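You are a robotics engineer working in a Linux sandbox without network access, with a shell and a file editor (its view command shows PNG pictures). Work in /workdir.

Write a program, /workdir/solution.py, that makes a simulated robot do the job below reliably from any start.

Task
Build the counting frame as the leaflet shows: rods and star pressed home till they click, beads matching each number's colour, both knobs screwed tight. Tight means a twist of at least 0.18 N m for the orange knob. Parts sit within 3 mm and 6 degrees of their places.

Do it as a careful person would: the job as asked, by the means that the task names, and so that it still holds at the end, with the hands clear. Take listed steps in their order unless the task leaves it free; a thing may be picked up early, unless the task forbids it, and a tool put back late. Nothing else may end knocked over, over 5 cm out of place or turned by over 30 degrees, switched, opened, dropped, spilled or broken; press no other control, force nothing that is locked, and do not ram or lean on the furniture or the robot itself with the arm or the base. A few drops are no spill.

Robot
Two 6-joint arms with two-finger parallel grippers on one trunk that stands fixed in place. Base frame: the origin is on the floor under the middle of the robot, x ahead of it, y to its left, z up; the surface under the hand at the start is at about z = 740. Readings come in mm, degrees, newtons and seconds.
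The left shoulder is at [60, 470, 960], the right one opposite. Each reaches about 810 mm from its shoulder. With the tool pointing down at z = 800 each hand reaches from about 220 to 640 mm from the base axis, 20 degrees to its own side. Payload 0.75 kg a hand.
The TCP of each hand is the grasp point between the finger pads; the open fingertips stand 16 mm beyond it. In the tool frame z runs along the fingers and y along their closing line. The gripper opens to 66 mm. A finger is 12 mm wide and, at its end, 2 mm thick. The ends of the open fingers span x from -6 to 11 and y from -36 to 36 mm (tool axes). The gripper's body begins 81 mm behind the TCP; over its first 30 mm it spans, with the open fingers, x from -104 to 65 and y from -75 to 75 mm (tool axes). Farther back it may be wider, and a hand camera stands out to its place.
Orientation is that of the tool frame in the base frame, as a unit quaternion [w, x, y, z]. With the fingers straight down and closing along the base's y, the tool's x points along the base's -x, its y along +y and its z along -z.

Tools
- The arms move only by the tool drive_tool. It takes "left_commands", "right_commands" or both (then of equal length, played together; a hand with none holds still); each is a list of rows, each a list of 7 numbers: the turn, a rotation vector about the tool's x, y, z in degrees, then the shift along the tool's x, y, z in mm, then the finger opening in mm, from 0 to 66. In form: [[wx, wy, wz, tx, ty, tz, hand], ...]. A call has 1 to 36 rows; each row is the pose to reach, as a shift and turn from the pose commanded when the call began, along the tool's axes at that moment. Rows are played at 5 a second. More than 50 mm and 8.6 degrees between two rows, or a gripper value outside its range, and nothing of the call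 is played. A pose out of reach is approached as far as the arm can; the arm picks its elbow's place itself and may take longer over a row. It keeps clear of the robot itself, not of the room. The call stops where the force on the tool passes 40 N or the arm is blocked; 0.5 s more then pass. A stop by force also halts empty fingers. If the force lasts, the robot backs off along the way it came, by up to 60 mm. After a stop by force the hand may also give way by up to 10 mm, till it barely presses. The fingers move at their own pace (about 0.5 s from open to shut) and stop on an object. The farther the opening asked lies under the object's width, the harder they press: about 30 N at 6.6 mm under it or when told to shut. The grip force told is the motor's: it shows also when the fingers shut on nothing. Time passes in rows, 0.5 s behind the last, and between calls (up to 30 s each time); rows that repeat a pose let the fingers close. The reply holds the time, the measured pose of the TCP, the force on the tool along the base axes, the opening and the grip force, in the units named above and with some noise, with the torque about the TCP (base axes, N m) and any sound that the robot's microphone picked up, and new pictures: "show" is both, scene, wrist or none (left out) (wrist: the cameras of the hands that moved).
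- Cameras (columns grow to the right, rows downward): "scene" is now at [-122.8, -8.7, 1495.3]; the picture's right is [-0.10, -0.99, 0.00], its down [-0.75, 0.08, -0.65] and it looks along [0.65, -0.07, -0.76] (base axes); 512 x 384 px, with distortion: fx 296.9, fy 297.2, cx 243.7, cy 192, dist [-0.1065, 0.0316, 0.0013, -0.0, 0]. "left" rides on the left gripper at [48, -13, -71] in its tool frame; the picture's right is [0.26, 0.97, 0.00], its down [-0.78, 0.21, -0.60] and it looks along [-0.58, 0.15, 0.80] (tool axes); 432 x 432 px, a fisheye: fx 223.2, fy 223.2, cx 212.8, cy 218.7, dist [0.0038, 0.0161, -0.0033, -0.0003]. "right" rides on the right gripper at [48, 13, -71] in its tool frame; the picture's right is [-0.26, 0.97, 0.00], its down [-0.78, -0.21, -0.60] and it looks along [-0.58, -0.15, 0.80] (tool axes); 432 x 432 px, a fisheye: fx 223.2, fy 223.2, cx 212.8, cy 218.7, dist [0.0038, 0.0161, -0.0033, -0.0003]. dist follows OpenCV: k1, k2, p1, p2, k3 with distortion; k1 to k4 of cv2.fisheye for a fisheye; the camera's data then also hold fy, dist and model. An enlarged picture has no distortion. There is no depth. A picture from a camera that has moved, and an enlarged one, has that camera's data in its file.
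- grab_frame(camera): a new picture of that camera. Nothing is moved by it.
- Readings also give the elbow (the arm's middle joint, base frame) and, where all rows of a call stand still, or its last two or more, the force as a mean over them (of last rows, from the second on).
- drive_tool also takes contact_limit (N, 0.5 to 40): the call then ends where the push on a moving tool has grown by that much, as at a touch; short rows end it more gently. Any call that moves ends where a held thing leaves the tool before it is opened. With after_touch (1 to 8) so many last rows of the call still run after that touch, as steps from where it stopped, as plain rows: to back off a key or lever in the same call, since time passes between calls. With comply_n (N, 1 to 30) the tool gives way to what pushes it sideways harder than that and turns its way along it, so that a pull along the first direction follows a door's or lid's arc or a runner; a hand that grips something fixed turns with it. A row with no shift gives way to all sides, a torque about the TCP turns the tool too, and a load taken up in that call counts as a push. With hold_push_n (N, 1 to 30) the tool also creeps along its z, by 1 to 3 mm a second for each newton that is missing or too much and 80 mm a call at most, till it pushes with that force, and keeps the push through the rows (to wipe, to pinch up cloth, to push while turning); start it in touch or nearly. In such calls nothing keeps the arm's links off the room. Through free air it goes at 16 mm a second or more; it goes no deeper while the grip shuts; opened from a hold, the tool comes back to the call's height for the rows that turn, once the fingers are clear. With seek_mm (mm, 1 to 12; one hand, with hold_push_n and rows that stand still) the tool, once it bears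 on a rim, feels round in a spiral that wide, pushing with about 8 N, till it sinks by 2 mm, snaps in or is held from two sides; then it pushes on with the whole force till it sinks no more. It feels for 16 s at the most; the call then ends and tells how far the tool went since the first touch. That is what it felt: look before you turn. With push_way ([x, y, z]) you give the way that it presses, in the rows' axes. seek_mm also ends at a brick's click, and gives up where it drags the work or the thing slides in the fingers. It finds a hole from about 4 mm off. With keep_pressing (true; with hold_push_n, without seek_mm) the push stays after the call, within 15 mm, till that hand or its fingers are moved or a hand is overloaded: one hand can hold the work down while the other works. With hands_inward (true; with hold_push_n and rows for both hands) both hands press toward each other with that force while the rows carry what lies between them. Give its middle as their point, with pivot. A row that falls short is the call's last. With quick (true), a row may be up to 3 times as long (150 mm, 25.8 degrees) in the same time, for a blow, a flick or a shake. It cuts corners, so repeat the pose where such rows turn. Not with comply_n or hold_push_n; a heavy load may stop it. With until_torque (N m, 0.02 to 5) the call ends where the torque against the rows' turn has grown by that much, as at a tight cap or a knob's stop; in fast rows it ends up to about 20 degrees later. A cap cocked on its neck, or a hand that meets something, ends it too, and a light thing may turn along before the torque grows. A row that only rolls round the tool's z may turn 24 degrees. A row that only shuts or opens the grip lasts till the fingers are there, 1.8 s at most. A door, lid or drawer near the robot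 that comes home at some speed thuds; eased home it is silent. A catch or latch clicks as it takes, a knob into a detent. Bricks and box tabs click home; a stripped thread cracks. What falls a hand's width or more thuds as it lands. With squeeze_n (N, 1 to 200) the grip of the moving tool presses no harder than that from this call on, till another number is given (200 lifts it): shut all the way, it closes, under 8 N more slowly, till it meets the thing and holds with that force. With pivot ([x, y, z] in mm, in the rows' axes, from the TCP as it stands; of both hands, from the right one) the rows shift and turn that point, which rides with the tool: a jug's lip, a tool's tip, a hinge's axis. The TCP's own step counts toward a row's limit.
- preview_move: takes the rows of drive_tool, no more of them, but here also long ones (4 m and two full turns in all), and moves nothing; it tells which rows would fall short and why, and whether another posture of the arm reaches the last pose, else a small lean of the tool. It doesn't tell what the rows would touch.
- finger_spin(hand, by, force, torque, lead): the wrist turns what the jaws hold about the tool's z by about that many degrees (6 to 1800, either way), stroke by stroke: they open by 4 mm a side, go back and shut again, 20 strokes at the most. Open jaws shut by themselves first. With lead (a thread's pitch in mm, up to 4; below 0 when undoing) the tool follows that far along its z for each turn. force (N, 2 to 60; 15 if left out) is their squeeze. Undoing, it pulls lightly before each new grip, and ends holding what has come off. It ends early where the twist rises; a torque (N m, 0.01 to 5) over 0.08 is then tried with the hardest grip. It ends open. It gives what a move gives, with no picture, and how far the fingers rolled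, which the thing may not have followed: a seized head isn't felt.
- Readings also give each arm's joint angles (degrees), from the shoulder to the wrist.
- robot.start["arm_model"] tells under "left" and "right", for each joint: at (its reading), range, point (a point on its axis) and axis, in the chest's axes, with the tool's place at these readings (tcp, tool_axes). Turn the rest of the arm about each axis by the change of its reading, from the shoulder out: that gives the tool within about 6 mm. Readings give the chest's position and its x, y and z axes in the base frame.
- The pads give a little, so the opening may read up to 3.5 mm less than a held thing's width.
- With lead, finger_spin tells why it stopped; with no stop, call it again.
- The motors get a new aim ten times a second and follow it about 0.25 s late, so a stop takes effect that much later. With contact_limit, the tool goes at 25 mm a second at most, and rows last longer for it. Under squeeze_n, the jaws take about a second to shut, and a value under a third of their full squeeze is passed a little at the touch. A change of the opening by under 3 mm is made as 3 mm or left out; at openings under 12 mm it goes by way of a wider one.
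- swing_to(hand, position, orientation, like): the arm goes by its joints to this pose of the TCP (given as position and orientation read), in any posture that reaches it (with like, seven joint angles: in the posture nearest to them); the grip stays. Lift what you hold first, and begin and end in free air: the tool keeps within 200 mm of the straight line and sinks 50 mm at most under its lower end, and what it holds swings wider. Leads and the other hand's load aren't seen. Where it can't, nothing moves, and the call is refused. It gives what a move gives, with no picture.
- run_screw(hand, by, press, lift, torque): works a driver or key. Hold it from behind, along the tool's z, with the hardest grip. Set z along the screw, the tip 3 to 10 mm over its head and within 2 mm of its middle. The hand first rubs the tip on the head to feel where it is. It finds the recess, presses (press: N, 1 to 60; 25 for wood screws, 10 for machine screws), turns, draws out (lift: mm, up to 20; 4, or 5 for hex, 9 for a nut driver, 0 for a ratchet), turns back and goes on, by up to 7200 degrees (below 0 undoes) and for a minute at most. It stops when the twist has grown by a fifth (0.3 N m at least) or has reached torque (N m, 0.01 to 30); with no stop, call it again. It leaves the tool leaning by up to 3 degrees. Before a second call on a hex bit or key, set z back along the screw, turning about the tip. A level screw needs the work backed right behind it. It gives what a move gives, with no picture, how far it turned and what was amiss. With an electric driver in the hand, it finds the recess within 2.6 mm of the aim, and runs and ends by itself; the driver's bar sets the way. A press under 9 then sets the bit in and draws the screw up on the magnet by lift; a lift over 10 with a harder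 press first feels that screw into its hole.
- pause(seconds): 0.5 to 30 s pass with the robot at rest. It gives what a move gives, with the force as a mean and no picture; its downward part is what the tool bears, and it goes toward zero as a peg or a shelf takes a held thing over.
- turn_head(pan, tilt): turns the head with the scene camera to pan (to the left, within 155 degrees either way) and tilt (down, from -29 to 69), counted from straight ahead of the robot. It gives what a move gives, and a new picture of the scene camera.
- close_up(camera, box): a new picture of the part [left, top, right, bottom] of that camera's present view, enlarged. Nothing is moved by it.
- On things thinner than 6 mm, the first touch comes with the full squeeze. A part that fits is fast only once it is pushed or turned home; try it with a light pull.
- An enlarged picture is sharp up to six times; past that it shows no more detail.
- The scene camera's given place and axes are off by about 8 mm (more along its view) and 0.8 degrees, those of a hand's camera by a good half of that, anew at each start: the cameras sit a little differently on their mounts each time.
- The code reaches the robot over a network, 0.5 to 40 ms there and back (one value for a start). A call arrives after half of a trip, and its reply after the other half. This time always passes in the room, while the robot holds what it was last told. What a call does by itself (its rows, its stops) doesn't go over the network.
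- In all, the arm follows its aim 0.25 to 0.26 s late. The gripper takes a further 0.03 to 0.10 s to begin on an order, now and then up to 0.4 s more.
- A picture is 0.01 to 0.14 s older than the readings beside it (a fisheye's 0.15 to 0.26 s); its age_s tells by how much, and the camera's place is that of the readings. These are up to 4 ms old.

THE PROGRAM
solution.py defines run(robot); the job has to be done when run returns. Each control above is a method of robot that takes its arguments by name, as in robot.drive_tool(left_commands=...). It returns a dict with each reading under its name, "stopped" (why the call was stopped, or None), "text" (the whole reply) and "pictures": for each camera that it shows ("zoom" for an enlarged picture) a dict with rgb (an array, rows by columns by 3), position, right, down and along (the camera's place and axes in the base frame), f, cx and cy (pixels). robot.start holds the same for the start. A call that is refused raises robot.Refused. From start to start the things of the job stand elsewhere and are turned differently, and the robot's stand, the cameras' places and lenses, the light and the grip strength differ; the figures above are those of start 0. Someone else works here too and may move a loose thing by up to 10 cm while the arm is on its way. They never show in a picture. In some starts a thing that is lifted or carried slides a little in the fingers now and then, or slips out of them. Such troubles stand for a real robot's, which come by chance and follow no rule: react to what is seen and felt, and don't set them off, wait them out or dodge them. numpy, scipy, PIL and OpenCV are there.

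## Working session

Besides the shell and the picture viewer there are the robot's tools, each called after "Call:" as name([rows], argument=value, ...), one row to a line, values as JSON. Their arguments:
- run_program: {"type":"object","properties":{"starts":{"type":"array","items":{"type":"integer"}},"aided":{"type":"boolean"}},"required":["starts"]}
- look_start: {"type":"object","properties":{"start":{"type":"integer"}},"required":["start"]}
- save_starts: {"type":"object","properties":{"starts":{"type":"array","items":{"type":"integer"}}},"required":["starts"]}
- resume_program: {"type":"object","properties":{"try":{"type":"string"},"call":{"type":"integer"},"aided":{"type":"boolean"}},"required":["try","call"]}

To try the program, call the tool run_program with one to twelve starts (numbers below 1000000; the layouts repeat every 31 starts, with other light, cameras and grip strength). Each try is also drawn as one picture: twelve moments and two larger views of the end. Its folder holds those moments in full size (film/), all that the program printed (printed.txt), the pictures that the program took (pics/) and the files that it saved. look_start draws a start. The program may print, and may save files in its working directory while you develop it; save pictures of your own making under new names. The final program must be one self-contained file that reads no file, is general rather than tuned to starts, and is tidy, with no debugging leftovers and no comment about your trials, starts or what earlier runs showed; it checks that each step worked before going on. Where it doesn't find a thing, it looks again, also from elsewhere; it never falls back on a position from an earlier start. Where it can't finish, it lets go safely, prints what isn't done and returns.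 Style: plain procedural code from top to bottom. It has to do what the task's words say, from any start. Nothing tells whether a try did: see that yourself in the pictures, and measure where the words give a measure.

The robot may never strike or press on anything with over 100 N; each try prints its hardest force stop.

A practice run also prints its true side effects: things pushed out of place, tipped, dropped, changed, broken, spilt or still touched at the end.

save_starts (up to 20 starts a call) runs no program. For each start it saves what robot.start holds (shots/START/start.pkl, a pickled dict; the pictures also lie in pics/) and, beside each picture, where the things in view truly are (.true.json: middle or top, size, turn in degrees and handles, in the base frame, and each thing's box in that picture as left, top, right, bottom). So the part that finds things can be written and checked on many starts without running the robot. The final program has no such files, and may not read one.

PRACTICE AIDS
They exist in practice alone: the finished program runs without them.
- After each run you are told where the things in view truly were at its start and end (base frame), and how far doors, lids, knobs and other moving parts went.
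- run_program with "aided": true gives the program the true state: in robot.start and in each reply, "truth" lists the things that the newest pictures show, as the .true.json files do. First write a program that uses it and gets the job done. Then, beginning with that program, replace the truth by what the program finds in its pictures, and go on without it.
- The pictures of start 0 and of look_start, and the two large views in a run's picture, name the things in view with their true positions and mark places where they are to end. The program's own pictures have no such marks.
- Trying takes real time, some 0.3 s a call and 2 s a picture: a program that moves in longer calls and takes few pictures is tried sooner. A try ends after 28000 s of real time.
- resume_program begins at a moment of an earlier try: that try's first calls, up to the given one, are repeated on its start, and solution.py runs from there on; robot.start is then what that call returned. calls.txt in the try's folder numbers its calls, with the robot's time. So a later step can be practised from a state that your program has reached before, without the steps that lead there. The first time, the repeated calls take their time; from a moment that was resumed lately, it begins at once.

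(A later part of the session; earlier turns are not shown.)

Call:
run_program(starts=[1,3,11,16,13,17,0,2,4,7,9,10])

```text
start 1: the program ran to its end; ended at 1012 s after 626 calls; force stops 0; side effects: count rail on the floor; picture: runs/039_start1/film.png
truly, at the start (base frame, mm): counting frame base middle [565.0, 29.0, 813.0], turned -102.0 degrees; purple bead middle [564.0, 343.0, 754.0], turned -95.0 degrees; blue bead middle [438.0, 420.0, 754.0], turned -95.0 degrees; blue bead middle [633.0, 370.0, 754.0], turned -95.0 degrees; red bead middle [501.0, 381.0, 754.0], turned -95.0 degrees; red bead middle [627.0, 304.0, 754.0], turned -95.0 degrees; red bead middle [507.0, 447.0, 754.0], turned -95.0 degrees; green bead middle [433.0, 354.0, 754.0], turned -95.0 degrees; green bead middle [639.0, 436.0, 754.0], turned -95.0 degrees; green bead middle [496.0, 316.0, 754.0], turned -95.0 degrees; green bead middle [580.0, 417.0, 754.0], turned -148.0 degrees; top rail middle [365.0, -94.0, 750.0], turned -81.0 degrees; bead rod middle [485.0, -378.0, 812.0], turned -90.0 degrees; bead rod middle [535.0, -378.0, 812.0], turned -90.0 degrees; bead rod middle [585.0, -378.0, 812.0], turned -90.0 degrees; bead rod middle [635.0, -378.0, 812.0], turned -90.0 degrees
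truly, at the end (base frame, mm): counting frame base middle [183.0, -20.0, 813.0], turned -97.0 degrees; purple bead middle [210.0, 52.0, 779.0], turned -151.0 degrees; blue bead middle [204.0, 3.0, 779.0], turned -165.0 degrees; blue bead middle [204.0, 3.0, 797.0], turned -149.0 degrees; red bead middle [198.0, -46.0, 779.0], turned -166.0 degrees; red bead middle [198.0, -47.0, 815.0], turned -144.0 degrees; red bead middle [198.0, -46.0, 797.0], turned -166.0 degrees; green bead middle [192.0, -96.0, 833.0], turned 87.0 degrees; green bead middle [191.0, -96.0, 779.0], turned -160.0 degrees; green bead middle [191.0, -96.0, 815.0], turned 166.0 degrees; green bead middle [191.0, -96.0, 797.0], turned 131.0 degrees; top rail middle [192.0, -368.0, 10.0], turned -169.0 degrees; bead rod middle [210.0, 53.0, 815.0], turned -52.0 degrees; bead rod middle [204.0, 3.0, 815.0], turned -51.0 degrees; bead rod middle [198.0, -47.0, 815.0], turned -52.0 degrees; bead rod middle [192.0, -96.0, 815.0], turned -32.0 degrees

start 3: the program ran to its end; ended at 728 s after 550 calls; force stops 0; side effects: count rod is still touched; picture: runs/039_start3/film.png
truly, at the start (base frame, mm): counting frame base middle [517.0, -68.0, 813.0], turned 145.0 degrees; purple bead middle [580.0, 236.0, 754.0], turned 95.0 degrees; blue bead middle [461.0, 293.0, 754.0], turned -90.0 degrees; blue bead middle [659.0, 260.0, 754.0], turned -90.0 degrees; red bead middle [508.0, 254.0, 754.0], turned 74.0 degrees; red bead middle [659.0, 194.0, 754.0], turned -90.0 degrees; red bead middle [527.0, 326.0, 754.0], turned -90.0 degrees; green bead middle [461.0, 227.0, 754.0], turned -90.0 degrees; green bead middle [659.0, 326.0, 754.0], turned -90.0 degrees; green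 bead middle [527.0, 194.0, 754.0], turned -90.0 degrees; green bead middle [593.0, 293.0, 754.0], turned -90.0 degrees; top rail middle [560.0, -330.0, 763.0], turned 0.0 degrees; bead rod middle [485.0, -478.0, 812.0], turned -90.0 degrees; bead rod middle [535.0, -478.0, 812.0], turned -90.0 degrees; bead rod middle [585.0, -478.0, 812.0], turned -90.0 degrees; bead rod middle [635.0, -478.0, 812.0], turned -90.0 degrees
truly, at the end (base frame, mm): counting frame base middle [268.0, -12.0, 813.0], turned 95.0 degrees; purple bead middle [580.0, 236.0, 754.0], turned 95.0 degrees; blue bead middle [461.0, 293.0, 754.0], turned -90.0 degrees; blue bead middle [659.0, 260.0, 754.0], turned -90.0 degrees; red bead middle [508.0, 254.0, 754.0], turned 74.0 degrees; red bead middle [659.0, 194.0, 754.0], turned -90.0 degrees; red bead middle [527.0, 326.0, 754.0], turned -90.0 degrees; green bead middle [461.0, 227.0, 754.0], turned -90.0 degrees; green bead middle [659.0, 326.0, 754.0], turned -90.0 degrees; green bead middle [527.0, 194.0, 754.0], turned -90.0 degrees; green bead middle [593.0, 293.0, 754.0], turned -90.0 degrees; top rail middle [560.0, -330.0, 763.0], turned 0.0 degrees; bead rod middle [256.0, -88.0, 815.0], turned -29.0 degrees; bead rod middle [247.0, 11.0, 815.0], turned -22.0 degrees; bead rod middle [252.0, -38.0, 815.0], turned -20.0 degrees; bead rod middle [268.0, -472.0, 1010.0], turned -5.0 degrees

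start 11: the program ran to its end; ended at 1112 s after 698 calls; force stops 0; side effects: none; picture: runs/039_start11/film.png
truly, at the start (base frame, mm): counting frame base middle [585.0, 20.0, 813.0], turned 91.0 degrees; purple bead middle [575.0, 315.0, 754.0], turned 83.0 degrees; blue bead middle [450.0, 394.0, 754.0], turned -86.0 degrees; blue bead middle [649.0, 373.0, 754.0], turned -86.0 degrees; red bead middle [501.0, 379.0, 754.0], turned 91.0 degrees; red bead middle [653.0, 307.0, 754.0], turned -86.0 degrees; red bead middle [513.0, 431.0, 754.0], turned -86.0 degrees; green bead middle [454.0, 328.0, 754.0], turned -86.0 degrees; green bead middle [645.0, 439.0, 754.0], turned -86.0 degrees; green bead middle [522.0, 299.0, 754.0], turned -86.0 degrees; green bead middle [581.0, 402.0, 754.0], turned -86.0 degrees; top rail middle [533.0, -225.0, 765.0], turned 168.0 degrees; bead rod middle [470.0, -389.0, 812.0], turned -95.0 degrees; bead rod middle [520.0, -393.0, 812.0], turned -95.0 degrees; bead rod middle [569.0, -397.0, 812.0], turned -95.0 degrees; bead rod middle [619.0, -402.0, 812.0], turned -95.0 degrees
truly, at the end (base frame, mm): counting frame base middle [281.0, -18.0, 813.0], turned 85.0 degrees; purple bead middle [257.0, -91.0, 779.0], turned 29.0 degrees; blue bead middle [261.0, -41.0, 779.0], turned -158.0 degrees; blue bead middle [262.0, -42.0, 797.0], turned -161.0 degrees; red bead middle [266.0, 8.0, 779.0], turned -8.0 degrees; red bead middle [266.0, 8.0, 815.0], turned -140.0 degrees; red bead middle [266.0, 8.0, 797.0], turned 161.0 degrees; green bead middle [271.0, 58.0, 797.0], turned -135.0 degrees; green bead middle [270.0, 58.0, 833.0], turned -134.0 degrees; green bead middle [271.0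, 58.0, 779.0], turned -137.0 degrees; green bead middle [271.0, 58.0, 815.0], turned -150.0 degrees; top rail middle [264.0, -16.0, 878.0], turned -95.0 degrees; bead rod middle [261.0, -42.0, 815.0], turned -51.0 degrees; bead rod middle [270.0, 58.0, 815.0], turned -30.0 degrees; bead rod middle [265.0, 8.0, 815.0], turned -31.0 degrees; bead rod middle [256.0, -91.0, 815.0], turned -46.0 degrees

start 16: the program ran to its end; ended at 1205 s after 761 calls; force stops 0; side effects: none; picture: runs/039_start16/film.png
truly, at the start (base frame, mm): counting frame base middle [527.0, -33.0, 813.0], turned 50.0 degrees; purple bead middle [574.0, 273.0, 754.0], turned -89.0 degrees; blue bead middle [441.0, 337.0, 754.0], turned -89.0 degrees; blue bead middle [639.0, 308.0, 754.0], turned -89.0 degrees; red bead middle [507.0, 305.0, 754.0], turned -89.0 degrees; red bead middle [641.0, 242.0, 754.0], turned -89.0 degrees; red bead middle [506.0, 371.0, 754.0], turned -89.0 degrees; green bead middle [442.0, 271.0, 754.0], turned -89.0 degrees; green bead middle [638.0, 374.0, 754.0], turned -89.0 degrees; green bead middle [509.0, 239.0, 754.0], turned -89.0 degrees; green bead middle [576.0, 362.0, 754.0], turned 78.0 degrees; top rail middle [533.0, -212.0, 757.0], turned -179.0 degrees; bead rod middle [485.0, -428.0, 812.0], turned -90.0 degrees; bead rod middle [535.0, -428.0, 812.0], turned -90.0 degrees; bead rod middle [585.0, -428.0, 812.0], turned -90.0 degrees; bead rod middle [635.0, -428.0, 812.0], turned -90.0 degrees
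truly, at the end (base frame, mm): counting frame base middle [288.0, -23.0, 813.0], turned 86.0 degrees; purple bead middle [266.0, -96.0, 779.0], turned -154.0 degrees; blue bead middle [269.0, -47.0, 779.0], turned -139.0 degrees; blue bead middle [270.0, -46.0, 797.0], turned -140.0 degrees; red bead middle [273.0, 3.0, 779.0], turned -134.0 degrees; red bead middle [273.0, 4.0, 815.0], turned -126.0 degrees; red bead middle [273.0, 3.0, 797.0], turned -84.0 degrees; green bead middle [275.0, 53.0, 797.0], turned -123.0 degrees; green bead middle [275.0, 54.0, 833.0], turned -152.0 degrees; green bead middle [275.0, 53.0, 815.0], turned -132.0 degrees; green bead middle [275.0, 54.0, 779.0], turned 28.0 degrees; top rail middle [271.0, -22.0, 878.0], turned -94.0 degrees; bead rod middle [272.0, 3.0, 815.0], turned -33.0 degrees; bead rod middle [269.0, -47.0, 815.0], turned -47.0 degrees; bead rod middle [266.0, -96.0, 815.0], turned -16.0 degrees; bead rod middle [275.0, 53.0, 815.0], turned -33.0 degrees

start 13: the program ran to its end; ended at 410 s after 265 calls; force stops 0; side effects: none; picture: runs/039_start13/film.png
truly, at the start (base frame, mm): counting frame base middle [545.0, -2.0, 813.0], turned -171.0 degrees; purple bead middle [616.0, 252.0, 754.0], turned -119.0 degrees; blue bead middle [487.0, 312.0, 754.0], turned -82.0 degrees; blue bead middle [688.0, 307.0, 754.0], turned -82.0 degrees; red bead middle [557.0, 288.0, 754.0], turned -82.0 degrees; red bead middle [697.0, 241.0, 754.0], turned -82.0 degrees; red bead middle [548.0, 354.0, 754.0], turned -82.0 degrees; green bead middle [496.0, 246.0, 754.0], turned -82.0 degrees; green bead middle [679.0, 372.0, 754.0], turned -82.0 degrees; green bead middle [566.0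, 223.0, 754.0], turned -82.0 degrees; green bead middle [638.0, 337.0, 754.0], turned -167.0 degrees; top rail middle [589.0, -213.0, 761.0], turned -21.0 degrees; bead rod middle [530.0, -441.0, 812.0], turned -89.0 degrees; bead rod middle [580.0, -440.0, 812.0], turned -89.0 degrees; bead rod middle [630.0, -439.0, 812.0], turned -89.0 degrees; bead rod middle [680.0, -438.0, 812.0], turned -89.0 degrees
truly, at the end (base frame, mm): counting frame base middle [278.0, -13.0, 813.0], turned 94.0 degrees; purple bead middle [616.0, 252.0, 754.0], turned -119.0 degrees; blue bead middle [487.0, 312.0, 754.0], turned -82.0 degrees; blue bead middle [688.0, 307.0, 754.0], turned -82.0 degrees; red bead middle [557.0, 288.0, 754.0], turned -82.0 degrees; red bead middle [697.0, 241.0, 754.0], turned -82.0 degrees; red bead middle [548.0, 354.0, 754.0], turned -82.0 degrees; green bead middle [496.0, 246.0, 754.0], turned -82.0 degrees; green bead middle [679.0, 372.0, 754.0], turned -82.0 degrees; green bead middle [566.0, 223.0, 754.0], turned -82.0 degrees; green bead middle [638.0, 337.0, 754.0], turned -167.0 degrees; top rail middle [589.0, -213.0, 761.0], turned -21.0 degrees; bead rod middle [266.0, -89.0, 815.0], turned -24.0 degrees; bead rod middle [262.0, -39.0, 815.0], turned -17.0 degrees; bead rod middle [258.0, 11.0, 815.0], turned -10.0 degrees; bead rod middle [680.0, -438.0, 812.0], turned -89.0 degrees

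start 17: the program ran to its end; ended at 1142 s after 724 calls; force stops 0; side effects: none; picture: runs/039_start17/film.png
truly, at the start (base frame, mm): counting frame base middle [503.0, 41.0, 813.0], turned -84.0 degrees; purple bead middle [583.0, 323.0, 754.0], turned -93.0 degrees; blue bead middle [454.0, 395.0, 754.0], turned -93.0 degrees; blue bead middle [650.0, 352.0, 754.0], turned -93.0 degrees; red bead middle [518.0, 359.0, 754.0], turned -93.0 degrees; red bead middle [647.0, 286.0, 754.0], turned -93.0 degrees; red bead middle [522.0, 425.0, 754.0], turned -93.0 degrees; green bead middle [451.0, 329.0, 754.0], turned -93.0 degrees; green bead middle [653.0, 418.0, 754.0], turned -93.0 degrees; green bead middle [515.0, 293.0, 754.0], turned -93.0 degrees; green bead middle [586.0, 389.0, 754.0], turned -93.0 degrees; top rail middle [511.0, -451.0, 761.0], turned -13.0 degrees; bead rod middle [485.0, -378.0, 812.0], turned -90.0 degrees; bead rod middle [535.0, -378.0, 812.0], turned -90.0 degrees; bead rod middle [585.0, -378.0, 812.0], turned -90.0 degrees; bead rod middle [635.0, -378.0, 812.0], turned -90.0 degrees
truly, at the end (base frame, mm): counting frame base middle [289.0, -20.0, 813.0], turned -97.0 degrees; purple bead middle [316.0, 52.0, 779.0], turned -145.0 degrees; blue bead middle [309.0, 3.0, 779.0], turned -144.0 degrees; blue bead middle [310.0, 3.0, 797.0], turned -147.0 degrees; red bead middle [304.0, -47.0, 779.0], turned -146.0 degrees; red bead middle [304.0, -47.0, 815.0], turned -144.0 degrees; red bead middle [304.0, -47.0, 797.0], turned 170.0 degrees; green bead middle [298.0, -97.0, 833.0], turned 168.0 degrees; green bead middle [298.0, -96.0, 797.0], turned -176.0 degrees; green bead middle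 [298.0, -97.0, 815.0], turned -160.0 degrees; green bead middle [298.0, -96.0, 779.0], turned -161.0 degrees; top rail middle [307.0, -22.0, 878.0], turned 83.0 degrees; bead rod middle [315.0, 53.0, 815.0], turned -29.0 degrees; bead rod middle [309.0, 3.0, 815.0], turned -51.0 degrees; bead rod middle [303.0, -47.0, 815.0], turned -53.0 degrees; bead rod middle [298.0, -96.0, 815.0], turned -51.0 degrees

start 0: the program ran to its end; ended at 1010 s after 675 calls; force stops 2, the hardest at 53 N; side effects: none; picture: runs/039_start0/film.png
truly, at the start (base frame, mm): counting frame base middle [506.0, 61.0, 813.0], turned -25.0 degrees; purple bead middle [570.0, 311.0, 754.0], turned -87.0 degrees; blue bead middle [434.0, 369.0, 754.0], turned -87.0 degrees; blue bead middle [634.0, 348.0, 754.0], turned -87.0 degrees; red bead middle [502.0, 340.0, 754.0], turned -87.0 degrees; red bead middle [638.0, 282.0, 754.0], turned -87.0 degrees; red bead middle [498.0, 406.0, 754.0], turned -87.0 degrees; green bead middle [438.0, 304.0, 754.0], turned -87.0 degrees; green bead middle [630.0, 414.0, 754.0], turned -87.0 degrees; green bead middle [506.0, 275.0, 754.0], turned -87.0 degrees; green bead middle [566.0, 377.0, 754.0], turned -87.0 degrees; top rail middle [524.0, -163.0, 761.0], turned -17.0 degrees; bead rod middle [476.0, -383.0, 812.0], turned -90.0 degrees; bead rod middle [526.0, -383.0, 812.0], turned -90.0 degrees; bead rod middle [576.0, -383.0, 812.0], turned -90.0 degrees; bead rod middle [626.0, -384.0, 812.0], turned -90.0 degrees
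truly, at the end (base frame, mm): counting frame base middle [289.0, -2.0, 813.0], turned -90.0 degrees; purple bead middle [570.0, 311.0, 754.0], turned -87.0 degrees; blue bead middle [434.0, 370.0, 754.0], turned -87.0 degrees; blue bead middle [634.0, 348.0, 754.0], turned -87.0 degrees; red bead middle [502.0, 341.0, 754.0], turned -87.0 degrees; red bead middle [638.0, 282.0, 754.0], turned -87.0 degrees; red bead middle [498.0, 406.0, 754.0], turned -87.0 degrees; green bead middle [438.0, 304.0, 754.0], turned -87.0 degrees; green bead middle [630.0, 414.0, 754.0], turned -87.0 degrees; green bead middle [506.0, 275.0, 754.0], turned -87.0 degrees; green bead middle [566.0, 377.0, 754.0], turned -87.0 degrees; top rail middle [525.0, -163.0, 761.0], turned -17.0 degrees; bead rod middle [309.0, 243.0, 744.0], turned -42.0 degrees; bead rod middle [307.0, 73.0, 815.0], turned -44.0 degrees; bead rod middle [507.0, -298.0, 749.0], turned -112.0 degrees; bead rod middle [307.0, 23.0, 815.0], turned -45.0 degrees

start 2: the program ran to its end; ended at 581 s after 465 calls; force stops 1, the hardest at 40 N; side effects: count rod is still touched; picture: runs/039_start2/film.png
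truly, at the start (base frame, mm): counting frame base middle [495.0, 56.0, 813.0], turned -30.0 degrees; purple bead middle [574.0, 326.0, 754.0], turned -94.0 degrees; blue bead middle [447.0, 401.0, 754.0], turned -94.0 degrees; blue bead middle [642.0, 354.0, 754.0], turned -94.0 degrees; red bead middle [510.0, 364.0, 754.0], turned -94.0 degrees; red bead middle [637.0, 289.0, 754.0], turned -94.0 degrees; red bead middle [515.0, 430.0, 754.0], turned -94.0 degrees; green bead middle [442.0, 336.0, 754.0], turned -94.0 degrees; green bead middle [647.0, 420.0, 754.0], turned -94.0 degrees; green bead middle [506.0, 298.0, 754.0], turned -94.0 degrees; green bead middle [574.0, 418.0, 754.0], turned -78.0 degrees; top rail middle [548.0, -223.0, 763.0], turned 2.0 degrees; bead rod middle [479.0, -374.0, 812.0], turned -88.0 degrees; bead rod middle [529.0, -372.0, 812.0], turned -88.0 degrees; bead rod middle [579.0, -370.0, 812.0], turned -88.0 degrees; bead rod middle [629.0, -368.0, 812.0], turned -88.0 degrees
truly, at the end (base frame, mm): counting frame base middle [285.0, 0.0, 813.0], turned -90.0 degrees; purple bead middle [574.0, 326.0, 754.0], turned -94.0 degrees; blue bead middle [447.0, 401.0, 754.0], turned -94.0 degrees; blue bead middle [642.0, 354.0, 754.0], turned -94.0 degrees; red bead middle [510.0, 364.0, 754.0], turned -94.0 degrees; red bead middle [637.0, 289.0, 754.0], turned -94.0 degrees; red bead middle [515.0, 430.0, 754.0], turned -94.0 degrees; green bead middle [442.0, 336.0, 754.0], turned -94.0 degrees; green bead middle [647.0, 420.0, 754.0], turned -94.0 degrees; green bead middle [506.0, 298.0, 754.0], turned -94.0 degrees; green bead middle [574.0, 418.0, 754.0], turned -78.0 degrees; top rail middle [548.0, -223.0, 763.0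], turned 2.0 degrees; bead rod middle [303.0, 75.0, 815.0], turned -48.0 degrees; bead rod middle [268.0, -474.0, 958.0], turned 6.0 degrees; bead rod middle [303.0, 25.0, 815.0], turned -43.0 degrees; bead rod middle [303.0, -25.0, 815.0], turned -40.0 degrees

start 4: the program ran to its end; ended at 694 s after 442 calls; force stops 0; side effects: count base is still touched; picture: runs/039_start4/film.png
truly, at the start (base frame, mm): counting frame base middle [497.0, 54.0, 813.0], turned -24.0 degrees; purple bead middle [566.0, 341.0, 754.0], turned 166.0 degrees; blue bead middle [442.0, 389.0, 754.0], turned -91.0 degrees; blue bead middle [640.0, 352.0, 754.0], turned -91.0 degrees; red bead middle [508.0, 355.0, 754.0], turned -91.0 degrees; red bead middle [638.0, 286.0, 754.0], turned -91.0 degrees; red bead middle [509.0, 421.0, 754.0], turned -91.0 degrees; green bead middle [441.0, 323.0, 754.0], turned -91.0 degrees; green bead middle [641.0, 418.0, 754.0], turned -91.0 degrees; green bead middle [506.0, 289.0, 754.0], turned -91.0 degrees; green bead middle [574.0, 387.0, 754.0], turned -91.0 degrees; top rail middle [560.0, -230.0, 763.0], turned 0.0 degrees; bead rod middle [485.0, -378.0, 812.0], turned -90.0 degrees; bead rod middle [535.0, -378.0, 812.0], turned -90.0 degrees; bead rod middle [585.0, -378.0, 812.0], turned -90.0 degrees; bead rod middle [635.0, -378.0, 812.0], turned -90.0 degrees
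truly, at the end (base frame, mm): counting frame base middle [165.0, -94.0, 813.0], turned -90.0 degrees; purple bead middle [406.0, -250.0, 779.0], turned 149.0 degrees; blue bead middle [393.0, -209.0, 780.0], turned -121.0 degrees; blue bead middle [434.0, -241.0, 779.0], turned -148.0 degrees; red bead middle [360.0, -211.0, 780.0], turned 174.0 degrees; red bead middle [234.0, -311.0, 749.0], turned 150.0 degrees; red bead middle [422.0, -195.0, 780.0], turned -117.0 degrees; green bead middle [500.0, -158.0, 785.0], turned 14.0 degrees; green bead middle [486.0, -207.0, 780.0], turned -151.0 degrees; green bead middle [328.0, -272.0, 779.0], turned 146.0 degrees; green bead middle [467.0, -235.0, 785.0], turned 141.0 degrees; top rail middle [560.0, -236.0, 763.0], turned 1.0 degrees; bead rod middle [183.0, -19.0, 815.0], turned -45.0 degrees; bead rod middle [183.0, -69.0, 815.0], turned -43.0 degrees; bead rod middle [183.0, -119.0, 815.0], turned -43.0 degrees; bead rod middle [197.0, -231.0, 774.0], turned -175.0 degrees

start 7: the program ran to its end; ended at 1134 s after 747 calls; force stops 5, the hardest at 49 N; side effects: none; picture: runs/039_start7/film.png
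truly, at the start (base frame, mm): counting frame base middle [554.0, -99.0, 813.0], turned -83.0 degrees; purple bead middle [593.0, 227.0, 754.0], turned -90.0 degrees; blue bead middle [461.0, 293.0, 754.0], turned -90.0 degrees; blue bead middle [659.0, 260.0, 754.0], turned -90.0 degrees; red bead middle [520.0, 240.0, 754.0], turned -12.0 degrees; red bead middle [659.0, 194.0, 754.0], turned -90.0 degrees; red bead middle [527.0, 326.0, 754.0], turned -90.0 degrees; green bead middle [461.0, 227.0, 754.0], turned -90.0 degrees; green bead middle [659.0, 326.0, 754.0], turned -90.0 degrees; green bead middle [527.0, 194.0, 754.0], turned -90.0 degrees; green bead middle [587.0, 306.0, 754.0], turned -100.0 degrees; top rail middle [561.0, -339.0, 763.0], turned -3.0 degrees; bead rod middle [479.0, -483.0, 812.0], turned -93.0 degrees; bead rod middle [529.0, -486.0, 812.0], turned -93.0 degrees; bead rod middle [579.0, -488.0, 812.0], turned -93.0 degrees; orange knob middle [468.0, -409.0, 757.0], turned -93.0 degrees
truly, at the end (base frame, mm): counting frame base middle [280.0, 5.0, 813.0], turned -89.0 degrees; purple bead middle [593.0, 227.0, 754.0], turned -90.0 degrees; blue bead middle [464.0, 293.0, 754.0], turned -91.0 degrees; blue bead middle [659.0, 260.0, 754.0], turned -90.0 degrees; red bead middle [520.0, 240.0, 754.0], turned -12.0 degrees; red bead middle [659.0, 194.0, 754.0], turned -90.0 degrees; red bead middle [527.0, 326.0, 754.0], turned -90.0 degrees; green bead middle [461.0, 227.0, 754.0], turned -90.0 degrees; green bead middle [659.0, 326.0, 754.0], turned -90.0 degrees; green bead middle [527.0, 194.0, 754.0], turned -90.0 degrees; green bead middle [587.0, 306.0, 754.0], turned -100.0 degrees; top rail middle [457.0, -157.0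, 770.0], turned 105.0 degrees; bead rod middle [298.0, -19.0, 815.0], turned -34.0 degrees; bead rod middle [297.0, 81.0, 815.0], turned -36.0 degrees; bead rod middle [298.0, 31.0, 815.0], turned -36.0 degrees; bead rod middle [717.0, -508.0, 744.0], turned -25.0 degrees

start 9: the program ran to its end; ended at 856 s after 642 calls; force stops 16, the hardest at 49 N; side effects: none; picture: runs/039_start9/film.png
truly, at the start (base frame, mm): counting frame base middle [506.0, 12.0, 813.0], turned -48.0 degrees; purple bead middle [593.0, 327.0, 754.0], turned -90.0 degrees; blue bead middle [461.0, 393.0, 754.0], turned -90.0 degrees; blue bead middle [659.0, 360.0, 754.0], turned -90.0 degrees; red bead middle [527.0, 360.0, 754.0], turned -90.0 degrees; red bead middle [659.0, 294.0, 754.0], turned -90.0 degrees; red bead middle [527.0, 426.0, 754.0], turned -90.0 degrees; green bead middle [461.0, 327.0, 754.0], turned -90.0 degrees; green bead middle [659.0, 426.0, 754.0], turned -90.0 degrees; green bead middle [527.0, 294.0, 754.0], turned -90.0 degrees; green bead middle [593.0, 393.0, 754.0], turned -90.0 degrees; top rail middle [560.0, -230.0, 763.0], turned 0.0 degrees; bead rod middle [485.0, -378.0, 812.0], turned -90.0 degrees; bead rod middle [535.0, -378.0, 812.0], turned -90.0 degrees; bead rod middle [585.0, -378.0, 812.0], turned -90.0 degrees; bead rod middle [635.0, -378.0, 812.0], turned -90.0 degrees
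truly, at the end (base frame, mm): counting frame base middle [288.0, -8.0, 813.0], turned -88.0 degrees; purple bead middle [593.0, 327.0, 754.0], turned -90.0 degrees; blue bead middle [461.0, 393.0, 754.0], turned -90.0 degrees; blue bead middle [659.0, 360.0, 754.0], turned -90.0 degrees; red bead middle [527.0, 360.0, 754.0], turned -90.0 degrees; red bead middle [659.0, 294.0, 754.0], turned -90.0 degrees; red bead middle [527.0, 426.0, 754.0], turned -90.0 degrees; green bead middle [461.0, 327.0, 754.0], turned -90.0 degrees; green bead middle [659.0, 426.0, 754.0], turned -90.0 degrees; green bead middle [527.0, 294.0, 754.0], turned -90.0 degrees; green bead middle [593.0, 393.0, 754.0], turned -90.0 degrees; top rail middle [560.0, -230.0, 763.0], turned 0.0 degrees; bead rod middle [303.0, 67.0, 815.0], turned -25.0 degrees; bead rod middle [535.0, -378.0, 812.0], turned -90.0 degrees; bead rod middle [585.0, -378.0, 812.0], turned -90.0 degrees; bead rod middle [635.0, -378.0, 812.0], turned -90.0 degrees

start 10: the program ran to its end; ended at 740 s after 502 calls; force stops 0; side effects: none; picture: runs/039_start10/film.png
truly, at the start (base frame, mm): counting frame base middle [527.0, -12.0, 813.0], turned -89.0 degrees; purple bead middle [566.0, 298.0, 754.0], turned -92.0 degrees; blue bead middle [436.0, 368.0, 754.0], turned -92.0 degrees; blue bead middle [633.0, 328.0, 754.0], turned -92.0 degrees; red bead middle [501.0, 333.0, 754.0], turned -92.0 degrees; red bead middle [631.0, 263.0, 754.0], turned -92.0 degrees; red bead middle [503.0, 399.0, 754.0], turned -92.0 degrees; green bead middle [434.0, 302.0, 754.0], turned -92.0 degrees; green bead middle [635.0, 394.0, 754.0], turned -92.0 degrees; green bead middle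 [499.0, 267.0, 754.0], turned -92.0 degrees; green bead middle [568.0, 364.0, 754.0], turned -92.0 degrees; top rail middle [560.0, -280.0, 763.0], turned 0.0 degrees; bead rod middle [485.0, -428.0, 812.0], turned -90.0 degrees; bead rod middle [535.0, -428.0, 812.0], turned -90.0 degrees; bead rod middle [585.0, -428.0, 812.0], turned -90.0 degrees; bead rod middle [635.0, -428.0, 812.0], turned -90.0 degrees
truly, at the end (base frame, mm): counting frame base middle [285.0, -6.0, 813.0], turned -86.0 degrees; purple bead middle [566.0, 298.0, 754.0], turned -92.0 degrees; blue bead middle [436.0, 368.0, 754.0], turned -92.0 degrees; blue bead middle [633.0, 328.0, 754.0], turned -92.0 degrees; red bead middle [501.0, 333.0, 754.0], turned -92.0 degrees; red bead middle [631.0, 263.0, 754.0], turned -92.0 degrees; red bead middle [503.0, 399.0, 754.0], turned -92.0 degrees; green bead middle [434.0, 302.0, 754.0], turned -92.0 degrees; green bead middle [635.0, 394.0, 754.0], turned -92.0 degrees; green bead middle [499.0, 267.0, 754.0], turned -92.0 degrees; green bead middle [568.0, 364.0, 754.0], turned -92.0 degrees; top rail middle [559.0, -286.0, 763.0], turned 0.0 degrees; bead rod middle [304.0, -30.0, 815.0], turned -17.0 degrees; bead rod middle [301.0, 20.0, 815.0], turned -29.0 degrees; bead rod middle [645.0, -246.0, 754.0], turned -92.0 degrees; bead rod middle [298.0, 70.0, 815.0], turned -35.0 degrees
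```

```bash
cd /workdir && for s in 1 3 13 11 16 17; do d=runs/039_start$s; echo "== $s"; grep -E "MISHAP|FAILED|ALL DONE|TWIST|NOT THERE|Stuck|Error|FINAL|lane|search|  \* " $d/log.txt | grep -vE "heard: snap$|torque grew" | cut -c1-150 | head -16; done
```

```text
== 1
[51 49s] lane rail -92.05 [ 370.   -210.    754.26]
[569 929s] NOT THERE rail
[591 960s]   * drive_tool heard: thud, thud, thud, thud | stopped in row 16 (right hand): the held thing left the tool; the commanded pose is now the 
[591 960s] MISHAP stopped in row 16 (right hand): the held thing left the tool; the commanded pose is now the measured one
[625 1012s] FAILED Traceback (most recent call last):
    try: build(job); log('ALL DONE'); final_check(job)
    raise Stuck('the base is not to be seen')
<run_path>.Stuck: the base is not to be seen
== 3
[272 419s] MISHAP the rod does not go on
[318 485s] MISHAP the rod does not go on
[368 559s] MISHAP the rod does not go on
[425 646s] MISHAP the rod does not go on
[447 678s] MISHAP the rod sits askew in the hand
[458 686s] MISHAP the rod sits askew in the hand
[467 691s] MISHAP the rod sits askew in the hand
[476 695s] MISHAP the rod sits askew in the hand
[485 699s] MISHAP the rod sits askew in the hand
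[494 703s] MISHAP the rod sits askew in the hand
[503 706s] MISHAP the rod sits askew in the hand
[512 710s] MISHAP the rod sits askew in the hand
[521 714s] MISHAP the rod sits askew in the hand
[530 718s] MISHAP the rod sits askew in the hand
[539 721s] MISHAP the rod sits askew in the hand
[548 725s] MISHAP the rod sits askew in the hand
== 13
[234 354s] MISHAP the fingers missed the rod
[253 364s] search rod []
[256 388s] search rod []
[259 395s] search rod []
[262 404s] search rod [(178, 135, 748, 0.45)]
[262 404s] FAILED Traceback (most recent call last):
    try: build(job); log('ALL DONE'); final_check(job)
    raise Stuck(f'no hand can take the {kind} as it lies')
<run_path>.Stuck: no hand can take the rod as it lies
== 11
[551 872s] TWIST 0.2 0.03
[660 1052s] TWIST 0.27 0.02
[689 1101s] ALL DONE
[695 1107s] FINAL star off [0.56 0.71 0.22 0.05 0.19 0.43]
== 16
[591 937s] TWIST 0.34 0.02
[700 1120s] TWIST 0.34 0.01
[709 1136s] MISHAP the star is not where it was
[752 1195s] ALL DONE
[758 1200s] FINAL star off [ 1.2   0.03  0.45 -0.09  0.41  0.42]
== 17
[483 757s] MISHAP the knob is not where it was
[603 954s] TWIST 0.3 0.01
[693 1096s] TWIST 0.35 -0.02
[717 1133s] ALL DONE
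[721 1137s] FINAL star off [ 0.3   0.87  0.35 -0.09 -0.43 -0.08]
```

```bash
cd /workdir && cat tools/lg.sh; tools/lg.sh 039_start1 540 626 190 | grep -vE "way|settle" | head -50
```

```text
#!/bin/bash
# lg.sh RUN_startN from to [width]
grep -vE "   way" /workdir/runs/$1/log.txt | awk -F'[][ ]' -v a=$2 -v b=$3 '$2>=a && $2<=b' | sed -E 's/ +/ /g; s/\[ /[/g; s/^\[([0-9]+) [0-9]+s\]/\1/' | cut -c1-${4:-150}
540 frame 0.97 189 194 [0. 0. 0.] [-0.56 -1.47 0.09 -0.38 -0.09 -0.01]
541 seated green 0.49 33 [0.36 0.05 -0.45 0.09 -0.1 0. ]
541 CHECKPOINT green_bead_4
541 plans green 3.83 3.83 None
541 PICK green left 3.83 48.0 [-21.43 37.96 95.77 12.51 63.69 -149.5 ] tilt 20.02 [439.13 363.93 752.27]
545 look green support 0.82 55 step [-4.41 1.31 -0.9 -0.84 -0.73 -0. ]
547 grip 28.7 [1.01 -0.59 0.37 -0.04 0.18 -0.12] 30.5
548 hover 2.87 [-68.59 42.84 57.19 3.15 60.66 -10.16]
552 frame 0.96 267 277 [0. 0. 0.] [-0.6 -1.43 0.14 -0.38 -0.21 -0.08]
553 load green support 0.72 48 1 step [-0.18 0.12 -0.39 0.13 0.23 -0.06] grip [-0.14 0.12 12.64]
555 mate [0. 0. 0.] [0.58 -0.07 1.2 -0. -0. -0.15] depth 13.2 [-1.2 0.3 -0.6] 28.7
556 slid 45 43.65 [-0.9 3.2 -0.7]
561 frame 0.97 185 190 [0. 0. 0.] [-0.54 -1.48 -0.22 -0.35 -0.12 0.02]
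562 seated green 0.51 34 [0.71 0.09 -0.43 0.05 -0.15 -0. ]
562 CHECKPOINT the_top_rail
567 frame 0.97 274 283 [0. 0. 0.] [-0.2 -1.49 -0.5 -0.26 -0.08 -0.08]
568 look rail support 0.27 38 step [-6.83 -1.22 3.01 7.8 -6.26 1.95]
569 look rail support 0.23 40 step [-3.49 10.28 -5.44 -5.69 11.23 -3.07]
569 NOT THERE rail
582 survey [('rail', 565, -384, 760, 1.0, 0.72), ('knob', 576, -315, 756, 1.0, 1.0), ('knob', 473, -307, 756, 1.0, 1.0), ('star', 634, -308, 751, 1.0, 1.0)]
582 plans rail 3.27 3.27 None
582 PICK rail right 3.27 46.0 [12.92 46.8 74.26 -8.4 61.57 16.64] tilt 8.85 [565.2 -384.26 760.13]
585 look rail support 0.8 102 step [-1.83 1.65 5.21 2.79 0.19 -0.54]
589 grip 30.4 [0.48 -0.99 -0. 0.08 0.19 -0.04] 29.3
590 hover 2.78 [61.83 32.67 72.47 1.51 75.68 -29.01]
591 * drive_tool heard: thud, thud, thud, thud | stopped in row 16 (right hand): the held thing left the tool; the commanded pose is now the measured one
591 MISHAP stopped in row 16 (right hand): the held thing left the tool; the commanded pose is now the measured one
625 FAILED Traceback (most recent call last):
```

```bash
cd /workdir && tools/lg.sh 039_start3 205 275 170 | grep -vE "way" | head -70
```

```text
205 mate [0. 0. 0.] [-0.43 -1.28 -0.7 -0. 0. 0.18] depth 9.3 [0. -0.1 -0.4] 6.7
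206 slid 18.0 12.15 [-0.4 -1.3 0.9]
207 * drive_tool heard: snap
207 press 9 [-1.99 -1.37 1.31] [3.1 3.2 11.2] True
210 CHECKPOINT rod_4
210 plans rod 5.44 5.44 None
210 PICK rod right 5.44 26.0 [0.57 46.41 56.46 -3.07 69.72 1.24] tilt 10.03 [644.73 -473.49 813.17]
213 look rod support 0.92 87 step [-1.51 -1.34 1.66 0.27 0.28 -0. ]
214 settle [-2.27 -0.87 -0.52 -0. 0. 0.03]
215 settle [-0.27 -0.5 -0.69 -0. -0. 0.04]
216 grip 6.7 [0.47 0.48 0.81 0.04 0.05 -0.04] 24.0
217 hover 2.91 [70.59 41.36 61.54 -1.22 69.95 -9.11]
220 frame 0.96 257 267 [0. 0. 0.] [-0.44 -1.29 -1.5 -0.21 0.05 0.32]
221 load rod support 0.91 49 21 step [-3.39 -0.98 0.7 0.3 -3.82 -0.04] grip [5.5 -0.98 51.69]
222 settle [-2.08 0.34 2.09 0. -0. 0.08]
223 settle [-0.81 -1.82 -1.26 0. 0. -0.08]
224 settle [0.37 1.01 -0.11 0. 0. -0.23]
225 settle [1.09 0.55 -0.53 0. -0. 0.16]
226 mate [0. 0. 0.] [-1.57 -7.51 -7.2 -0. 0. 0.05] depth 2.8 [3.6 7.9 6.7] 6.7
227 mate [0. 0. 0.] [-1.03 -6.38 -6.5 -0. 0. -0.11] depth 3.5 [2.6 7.2 8.1] 6.7
228 mate [1.1 0. 0. ] [0.92 -3.83 -6.06 -0. 0. 0.06] depth 3.94 [-1.6 -2. 0.3] 6.7
229 mate [0. 1.1 0. ] [-0.89 -4.77 -5.06 -0. 0. -0.1 ] depth 4.94 [-0.1 2.8 3.9] 6.8
230 slid 18.0 5.18 [0.2 1.4 5.6]
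231 hover 2.91 [70.8 44.51 55.33 -1.7 76.8 -8.63]
234 frame 0.92 244 251 [0. 0. 0.] [-0.58 -1.2 -1.51 -0.25 0.03 0.34]
235 load rod support 1.0 48 21 step [7.37 0.1 -1.44 -0.1 8.68 0.02] grip [12.87 -0.88 50.25]
235 hover 2.93 [70.26 37.85 68.62 0.24 61.69 -10.19]
238 frame 0.94 253 261 [0. 0. 0.] [-0.58 -1.33 -1.36 -0.19 0.06 0.31]
239 load rod support 0.94 59 1 step [0.63 0.05 -0.11 -0.12 0.87 0.04] grip [13.5 -0.83 50.14]
240 settle [-2.03 -0.46 0.8 0. 0. 0.13]
241 settle [0.84 -1.85 -0.97 -0. -0. -0.33]
242 settle [0.73 0.75 0.32 0. -0. 0. ]
243 settle [0.04 0.5 0.54 0. 0. 0.02]
244 mate [0. 0. 0.] [-1.46 -5.97 -6.53 -0. 0. 0.28] depth 3.47 [0.8 2.2 2.9] 6.8
245 mate [0. 0. 0.] [-1.12 -4.26 -6. -0. 0. 0.29] depth 4.0 [0.3 -0.6 1.5] 6.8
246 mate [1.1 0. 0. ] [0.63 -2.75 -5.34 -0. 0. -0.28] depth 4.66 [-0.3 0.8 0.8] 6.8
247 slid 18.0 5.65 [1.3 3.9 8.1]
248 hover 2.92 [70.25 37.24 69.87 0.34 60.19 -10.33]
251 frame 0.9 243 255 [0. 0. 0.] [-0.53 -1.47 -1.02 -0.21 0.04 0.34]
252 load rod support 0.98 59 21 step [6.7 0.1 -2.09 -0.02 8.64 0.05] grip [20.2 -0.72 48.06]
252 hover 2.84 [69.62 32.36 80.62 3.63 46.01 -13.44]
255 frame 0.94 255 270 [0. 0. 0.] [-0.19 -1.81 -1.46 0.1 -0.01 0.51]
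256 load rod support 0.91 63 1 step [0.98 0.11 0.12 -0.17 1.29 0.13] grip [21.17 -0.61 48.18]
257 settle [-0.99 -1. -0.22 0. -0. 0.04]
258 settle [-0.28 -0.05 0.97 -0. -0. 0.03]
259 mate [0. 0. 0.] [-0.56 -3.12 -5.44 -0. 0. -0.07] depth 4.56 [0. -0.6 2.3] 6.8
260 slid 18.0 4.91 [0.4 0.8 5.1]
261 hover 2.83 [69.6 31.66 82.16 4.02 43.91 -13.94]
264 frame 0.93 252 271 [0. 0. 0.] [-0.04 -1.47 -1.22 0.01 -0.1 0.45]
265 load rod support 0.94 67 1 step [1.87 0.05 -0.52 -0.11 2.34 0.05] grip [23.05 -0.56 47.66]
266 settle [1.03 -1.36 0.25 0. -0. 0.06]
267 settle [-1.19 -1.29 0.21 0. -0. -0.34]
268 settle [-2.36 -0.18 -0.74 0. 0. 0.16]
269 settle [0.2 -0.85 0.32 -0. 0. -0.09]
270 mate [0. 0. 0.] [-0.83 -1.53 -4.65 -0. 0. -0.06] depth 5.35 [-0.8 -1.7 0.7] 6.8
271 slid 18.0 5.75 [-1. 0.9 5.1]
272 MISHAP the rod does not go on
```

```bash
cd /workdir && tools/lg.sh 039_start13 218 254 260 | head -30; grep -E "PICK|look rod|\] grip" runs/039_start13/log.txt | cut -c1-170
```

```text
218 press 10 [0.42 0.68 -1.86] [-0.4 0.5 12.2] False
219 * drive_tool heard: snap
219 press 17 [0.08 0.18 -0.74] [1.3 -0.9 21.6] True
222 CHECKPOINT rod_4
222 plans rod 4.96 4.96 None
222 PICK rod right 4.96 26.0 [4.39 44.58 61.25 -3.09 54.36 5.69] tilt 20.24 [671.72 -431.2 813.04]
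228 look rod support 0.8 78 step [-5.06 6.33 0.4 -0.22 0.25 0. ]
229 settle [-2.17 2.16 0.63 0. 0. 0.12]
230 settle [-0.75 -0.16 -0.55 0. -0. 0.14]
231 grip 0.0 [0.48 1.36 -0.1 0.06 0.05 0.37] 26.2
234 MISHAP the fingers missed the rod
247 survey [('rail', 590, -212, 758, 1.0, 1.0), ('knob', 517, -367, 756, 1.0, 1.0), ('knob', 593, -393, 756, 1.0, 0.97), ('star', 679, -364, 751, 1.0, 0.98), ('purple', 618, 255, 753, 1.0, 0.98), ('blue', 490, 315, 752, 1.0, 1.0), ('blue', 689, 309, 754, 1.0, 
253 search rod []
[54 62s] grip 17.4 33.1
[68 90s] grip 17.4 33.3
[81 114s] grip 17.4 33.4
[94 135s] grip 17.4 32.5
[130 168s] PICK rod right 5.88 26.0 [ 4.1  29.8  85.55 -1.84 65.03  4.78] tilt 0.1 [ 532.63 -439.78  813.01]
[133 177s] look rod support 0.89 78 step [-0.15  1.05  1.74  0.31  0.05  0.  ]
[136 183s] grip 6.6 [ 0.45 -0.26  0.29 -0.1   0.03  0.03] 33.0
[141 191s] load rod support 0.94 45 1 step [-0.19  0.07  0.18  0.04  0.   -0.  ] grip [ 0.22  0.07 51.47]
[150 207s] PICK rod right 5.87 26.0 [ 4.   39.64 67.93 -2.29 73.09  4.82] tilt 0.42 [ 582.44 -439.42  813.05]
[153 213s] look rod support 0.82 73 step [ 0.5   1.53  1.26  0.8  -0.29 -0.  ]
[156 219s] grip 6.6 [ 0.71 -0.52 -0.98 -0.07 -0.12  0.14] 33.1
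[161 227s] load rod support 0.94 45 1 step [-0.02  0.03  0.14 -0.22  0.07 -0.  ] grip [ 0.79  0.03 50.15]
[176 249s] look rod support 0.86 73 step [  0.47   0.34  -0.9   -0.17   0.06 -94.57]
[186 266s] PICK rod right 5.44 26.0 [ 3.86 42.91 62.51 -2.55 64.99  4.79] tilt 10.03 [ 632.48 -438.15  813.08]
[189 272s] look rod support 0.94 88 step [-0.32  1.3   1.53  0.43  0.22  0.  ]
[191 276s] grip 6.6 [ 1.6  -0.05 -1.31 -0.02  0.    0.1 ] 32.9
[196 284s] load rod support 0.98 55 1 step [-0.49 -0.08  0.23 -0.01 -0.57  0.01] grip [ 9.19 -0.08 48.93]
[213 316s] look rod support 0.84 73 step [  0.13  -0.62  -1.55   0.05  -0.17 -94.63]
[222 331s] PICK rod right 4.96 26.0 [ 4.39 44.58 61.25 -3.09 54.36  5.69] tilt 20.24 [ 671.72 -431.2   813.04]
[228 344s] look rod support 0.8 78 step [-5.06  6.33  0.4  -0.22  0.25  0.  ]
[231 350s] grip 0.0 [ 0.48  1.36 -0.1   0.06  0.05  0.37] 26.2
```

View /workdir/runs/039_start1/film.png

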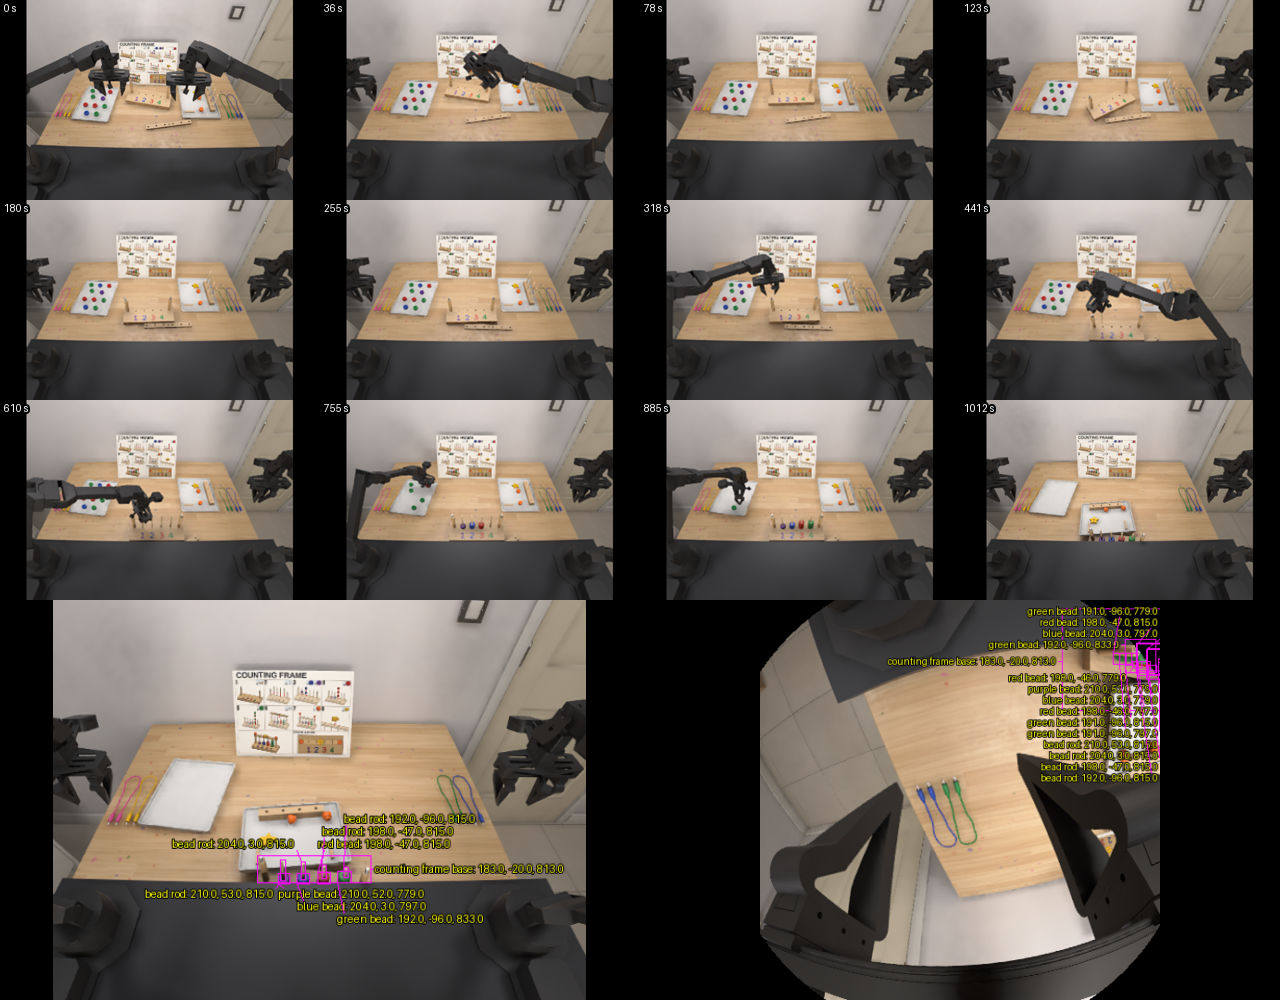

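```bash
cd /workdir && grep -E "state|survey|calibration|pulled" runs/039_start1/log.txt | cut -c1-230 | sed -E 's/ +/ /g'
```

```text
[51 49s] survey [('rod', 636, -383, 812, 1.0, 0.96), ('rod', 586, -383, 812, 1.0, 0.93), ('rod', 486, -382, 812, 1.0, 0.91), ('rod', 536, -382, 812, 1.0, 0.9), ('rail', 364, -95, 751, 1.0, 1.0), ('knob', 575, -316, 756, 1.0, 1.0),
[51 49s] state [ 567.73 25.19 -102.07] pull [ 0. 195. 80.] expect [528.55 -3.2 -83.94]
[57 67s] pulled [ 2.09 8.2 -6.91 0.2 0.34 0.8 ] 17.5 [2.9 0.6 0.4]
[64 78s] state [524.79 3.96 -88.12] pull [ 0. 165. 130.] expect [462.15 46.94 -58.23]
[70 92s] pulled [-0.93 -0.11 -6.15 0.6 0.34 -0.58] 17.5 [ 2.4 -2.2 0.8]
[77 102s] state [457.2 43.7 -60.74] pull [ 0. 285. 45.] expect [471.44 1.26 -59.45]
[83 113s] pulled [-0.91 4.87 -3.08 0.64 0.62 0.12] 17.5 [-4.3 5.5 -3.3]
[90 124s] state [468.27 6.32 -59.48] pull [ 1. 180. 130.] expect [396.1 32.11 -89.23]
[99 146s] pulled [ 1.85 -6.65 -6.23 -0.79 0.39 -0.25] 17.5 [ 0.6 -1.4 0.7]
[106 156s] state [391.47 27.73 -84.89] pull [ 1. 225. 20.] expect [386.27 15.39 -89.13]
[112 168s] pulled [ 3.88 3.41 -0.6 0.53 0.1 0.04] 17.5 [-5.3 11. 0.1]
[119 181s] state [387.48 19.58 -88.2 ] pull [ 1. 225. 20.] expect [382.01 6.68 -92.27]
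[128 199s] pulled [ 1.46 0.13 -2.95 0.08 -0.04 -0.06] 17.5 [0.5 1.6 0.6]
[135 210s] state [381.11 6.33 -91.95] pull [ 1. 45. 20.] expect [386.55 19.17 -87.86]
[142 223s] pulled [ 2.11 -5.74 -3.22 -0.55 0.16 -0.5 ] 17.5 [-2.7 -3.9 -0.2]
[149 234s] state [389.93 14.29 -88.28] pull [ 0. 270. 20.] expect [388.61 -5.55 -88.89]
[155 244s] pulled [ 2.93 7.27 -0.9 0.42 0.08 0.68] 17.5 [-1.3 4.5 -2.1]
[162 256s] state [388.64 2.3 -88.81] pull [ 0. 270. 20.] expect [387.22 -17.51 -89.48]
[169 269s] pulled [ 1.7 5.69 -1.88 0.56 0.25 0.66] 17.8 [ 0.3 3.7 -1.2]
[176 279s] state [389.46 -11.87 -89.85] pull [ 0. 105. 20.] expect [388.4 6.92 -87.92]
[182 290s] pulled [-1.3 -4.17 -2.5 -0.41 -0.12 -0.51] 17.5 [ 5.5 -7.7 -0.2]
[189 301s] state [388.05 2.08 -87.28] pull [ 0. 285. 20.] expect [389.22 -16.78 -89.16]
[195 312s] pulled [ 3.27 4.98 -1.17 0.5 -0.02 0.15] 17.5 [1.4 3.1 0. ]
[202 323s] state [391.53 -12.71 -88.41] pull [ 1. 120. 190.] expect [ 349.11 149.69 -113.05]
[210 342s] pulled [ 3.3 -5.68 -4.46 -1.1 0.1 -0.16] 17.5 [-2.1 -7.3 -2.6]
[219 354s] state [ 335.78 146.72 -107.49] pull [ 0. 225. 130.] expect [272.91 44.94 -93.2 ]
[225 366s] pulled [ 0.07 5.08 -3.09 0.56 0.4 0.35] 17.5 [-0.1 4. -0.8]
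[232 376s] state [264.96 52.42 -95.28] pull [ 1. 285. 80.] expect [278.07 -25.51 -91.74]
[239 390s] pulled [-0.15 -1.13 -4.51 -0.16 0.45 -0.02] 17.2 [0.7 1.4 0.1]
[267 418s] calibration 0.68 [275.57 -25.37 -90.06] 740.16
[273 418s] survey [('rod', 588, -382, 812, 1.0, 0.96), ('rod', 638, -382, 812, 1.0, 0.95), ('rod', 537, -382, 812, 1.0, 0.9), ('rod', 487, -381, 812, 1.0, 0.86), ('knob', 576, -315, 755, 1.0, 1.0), ('knob', 472, -307, 756, 1.0, 1.
[582 939s] survey [('rail', 565, -384, 760, 1.0, 0.72), ('knob', 576, -315, 756, 1.0, 1.0), ('knob', 473, -307, 756, 1.0, 1.0), ('star', 634, -308, 751, 1.0, 1.0)]
```

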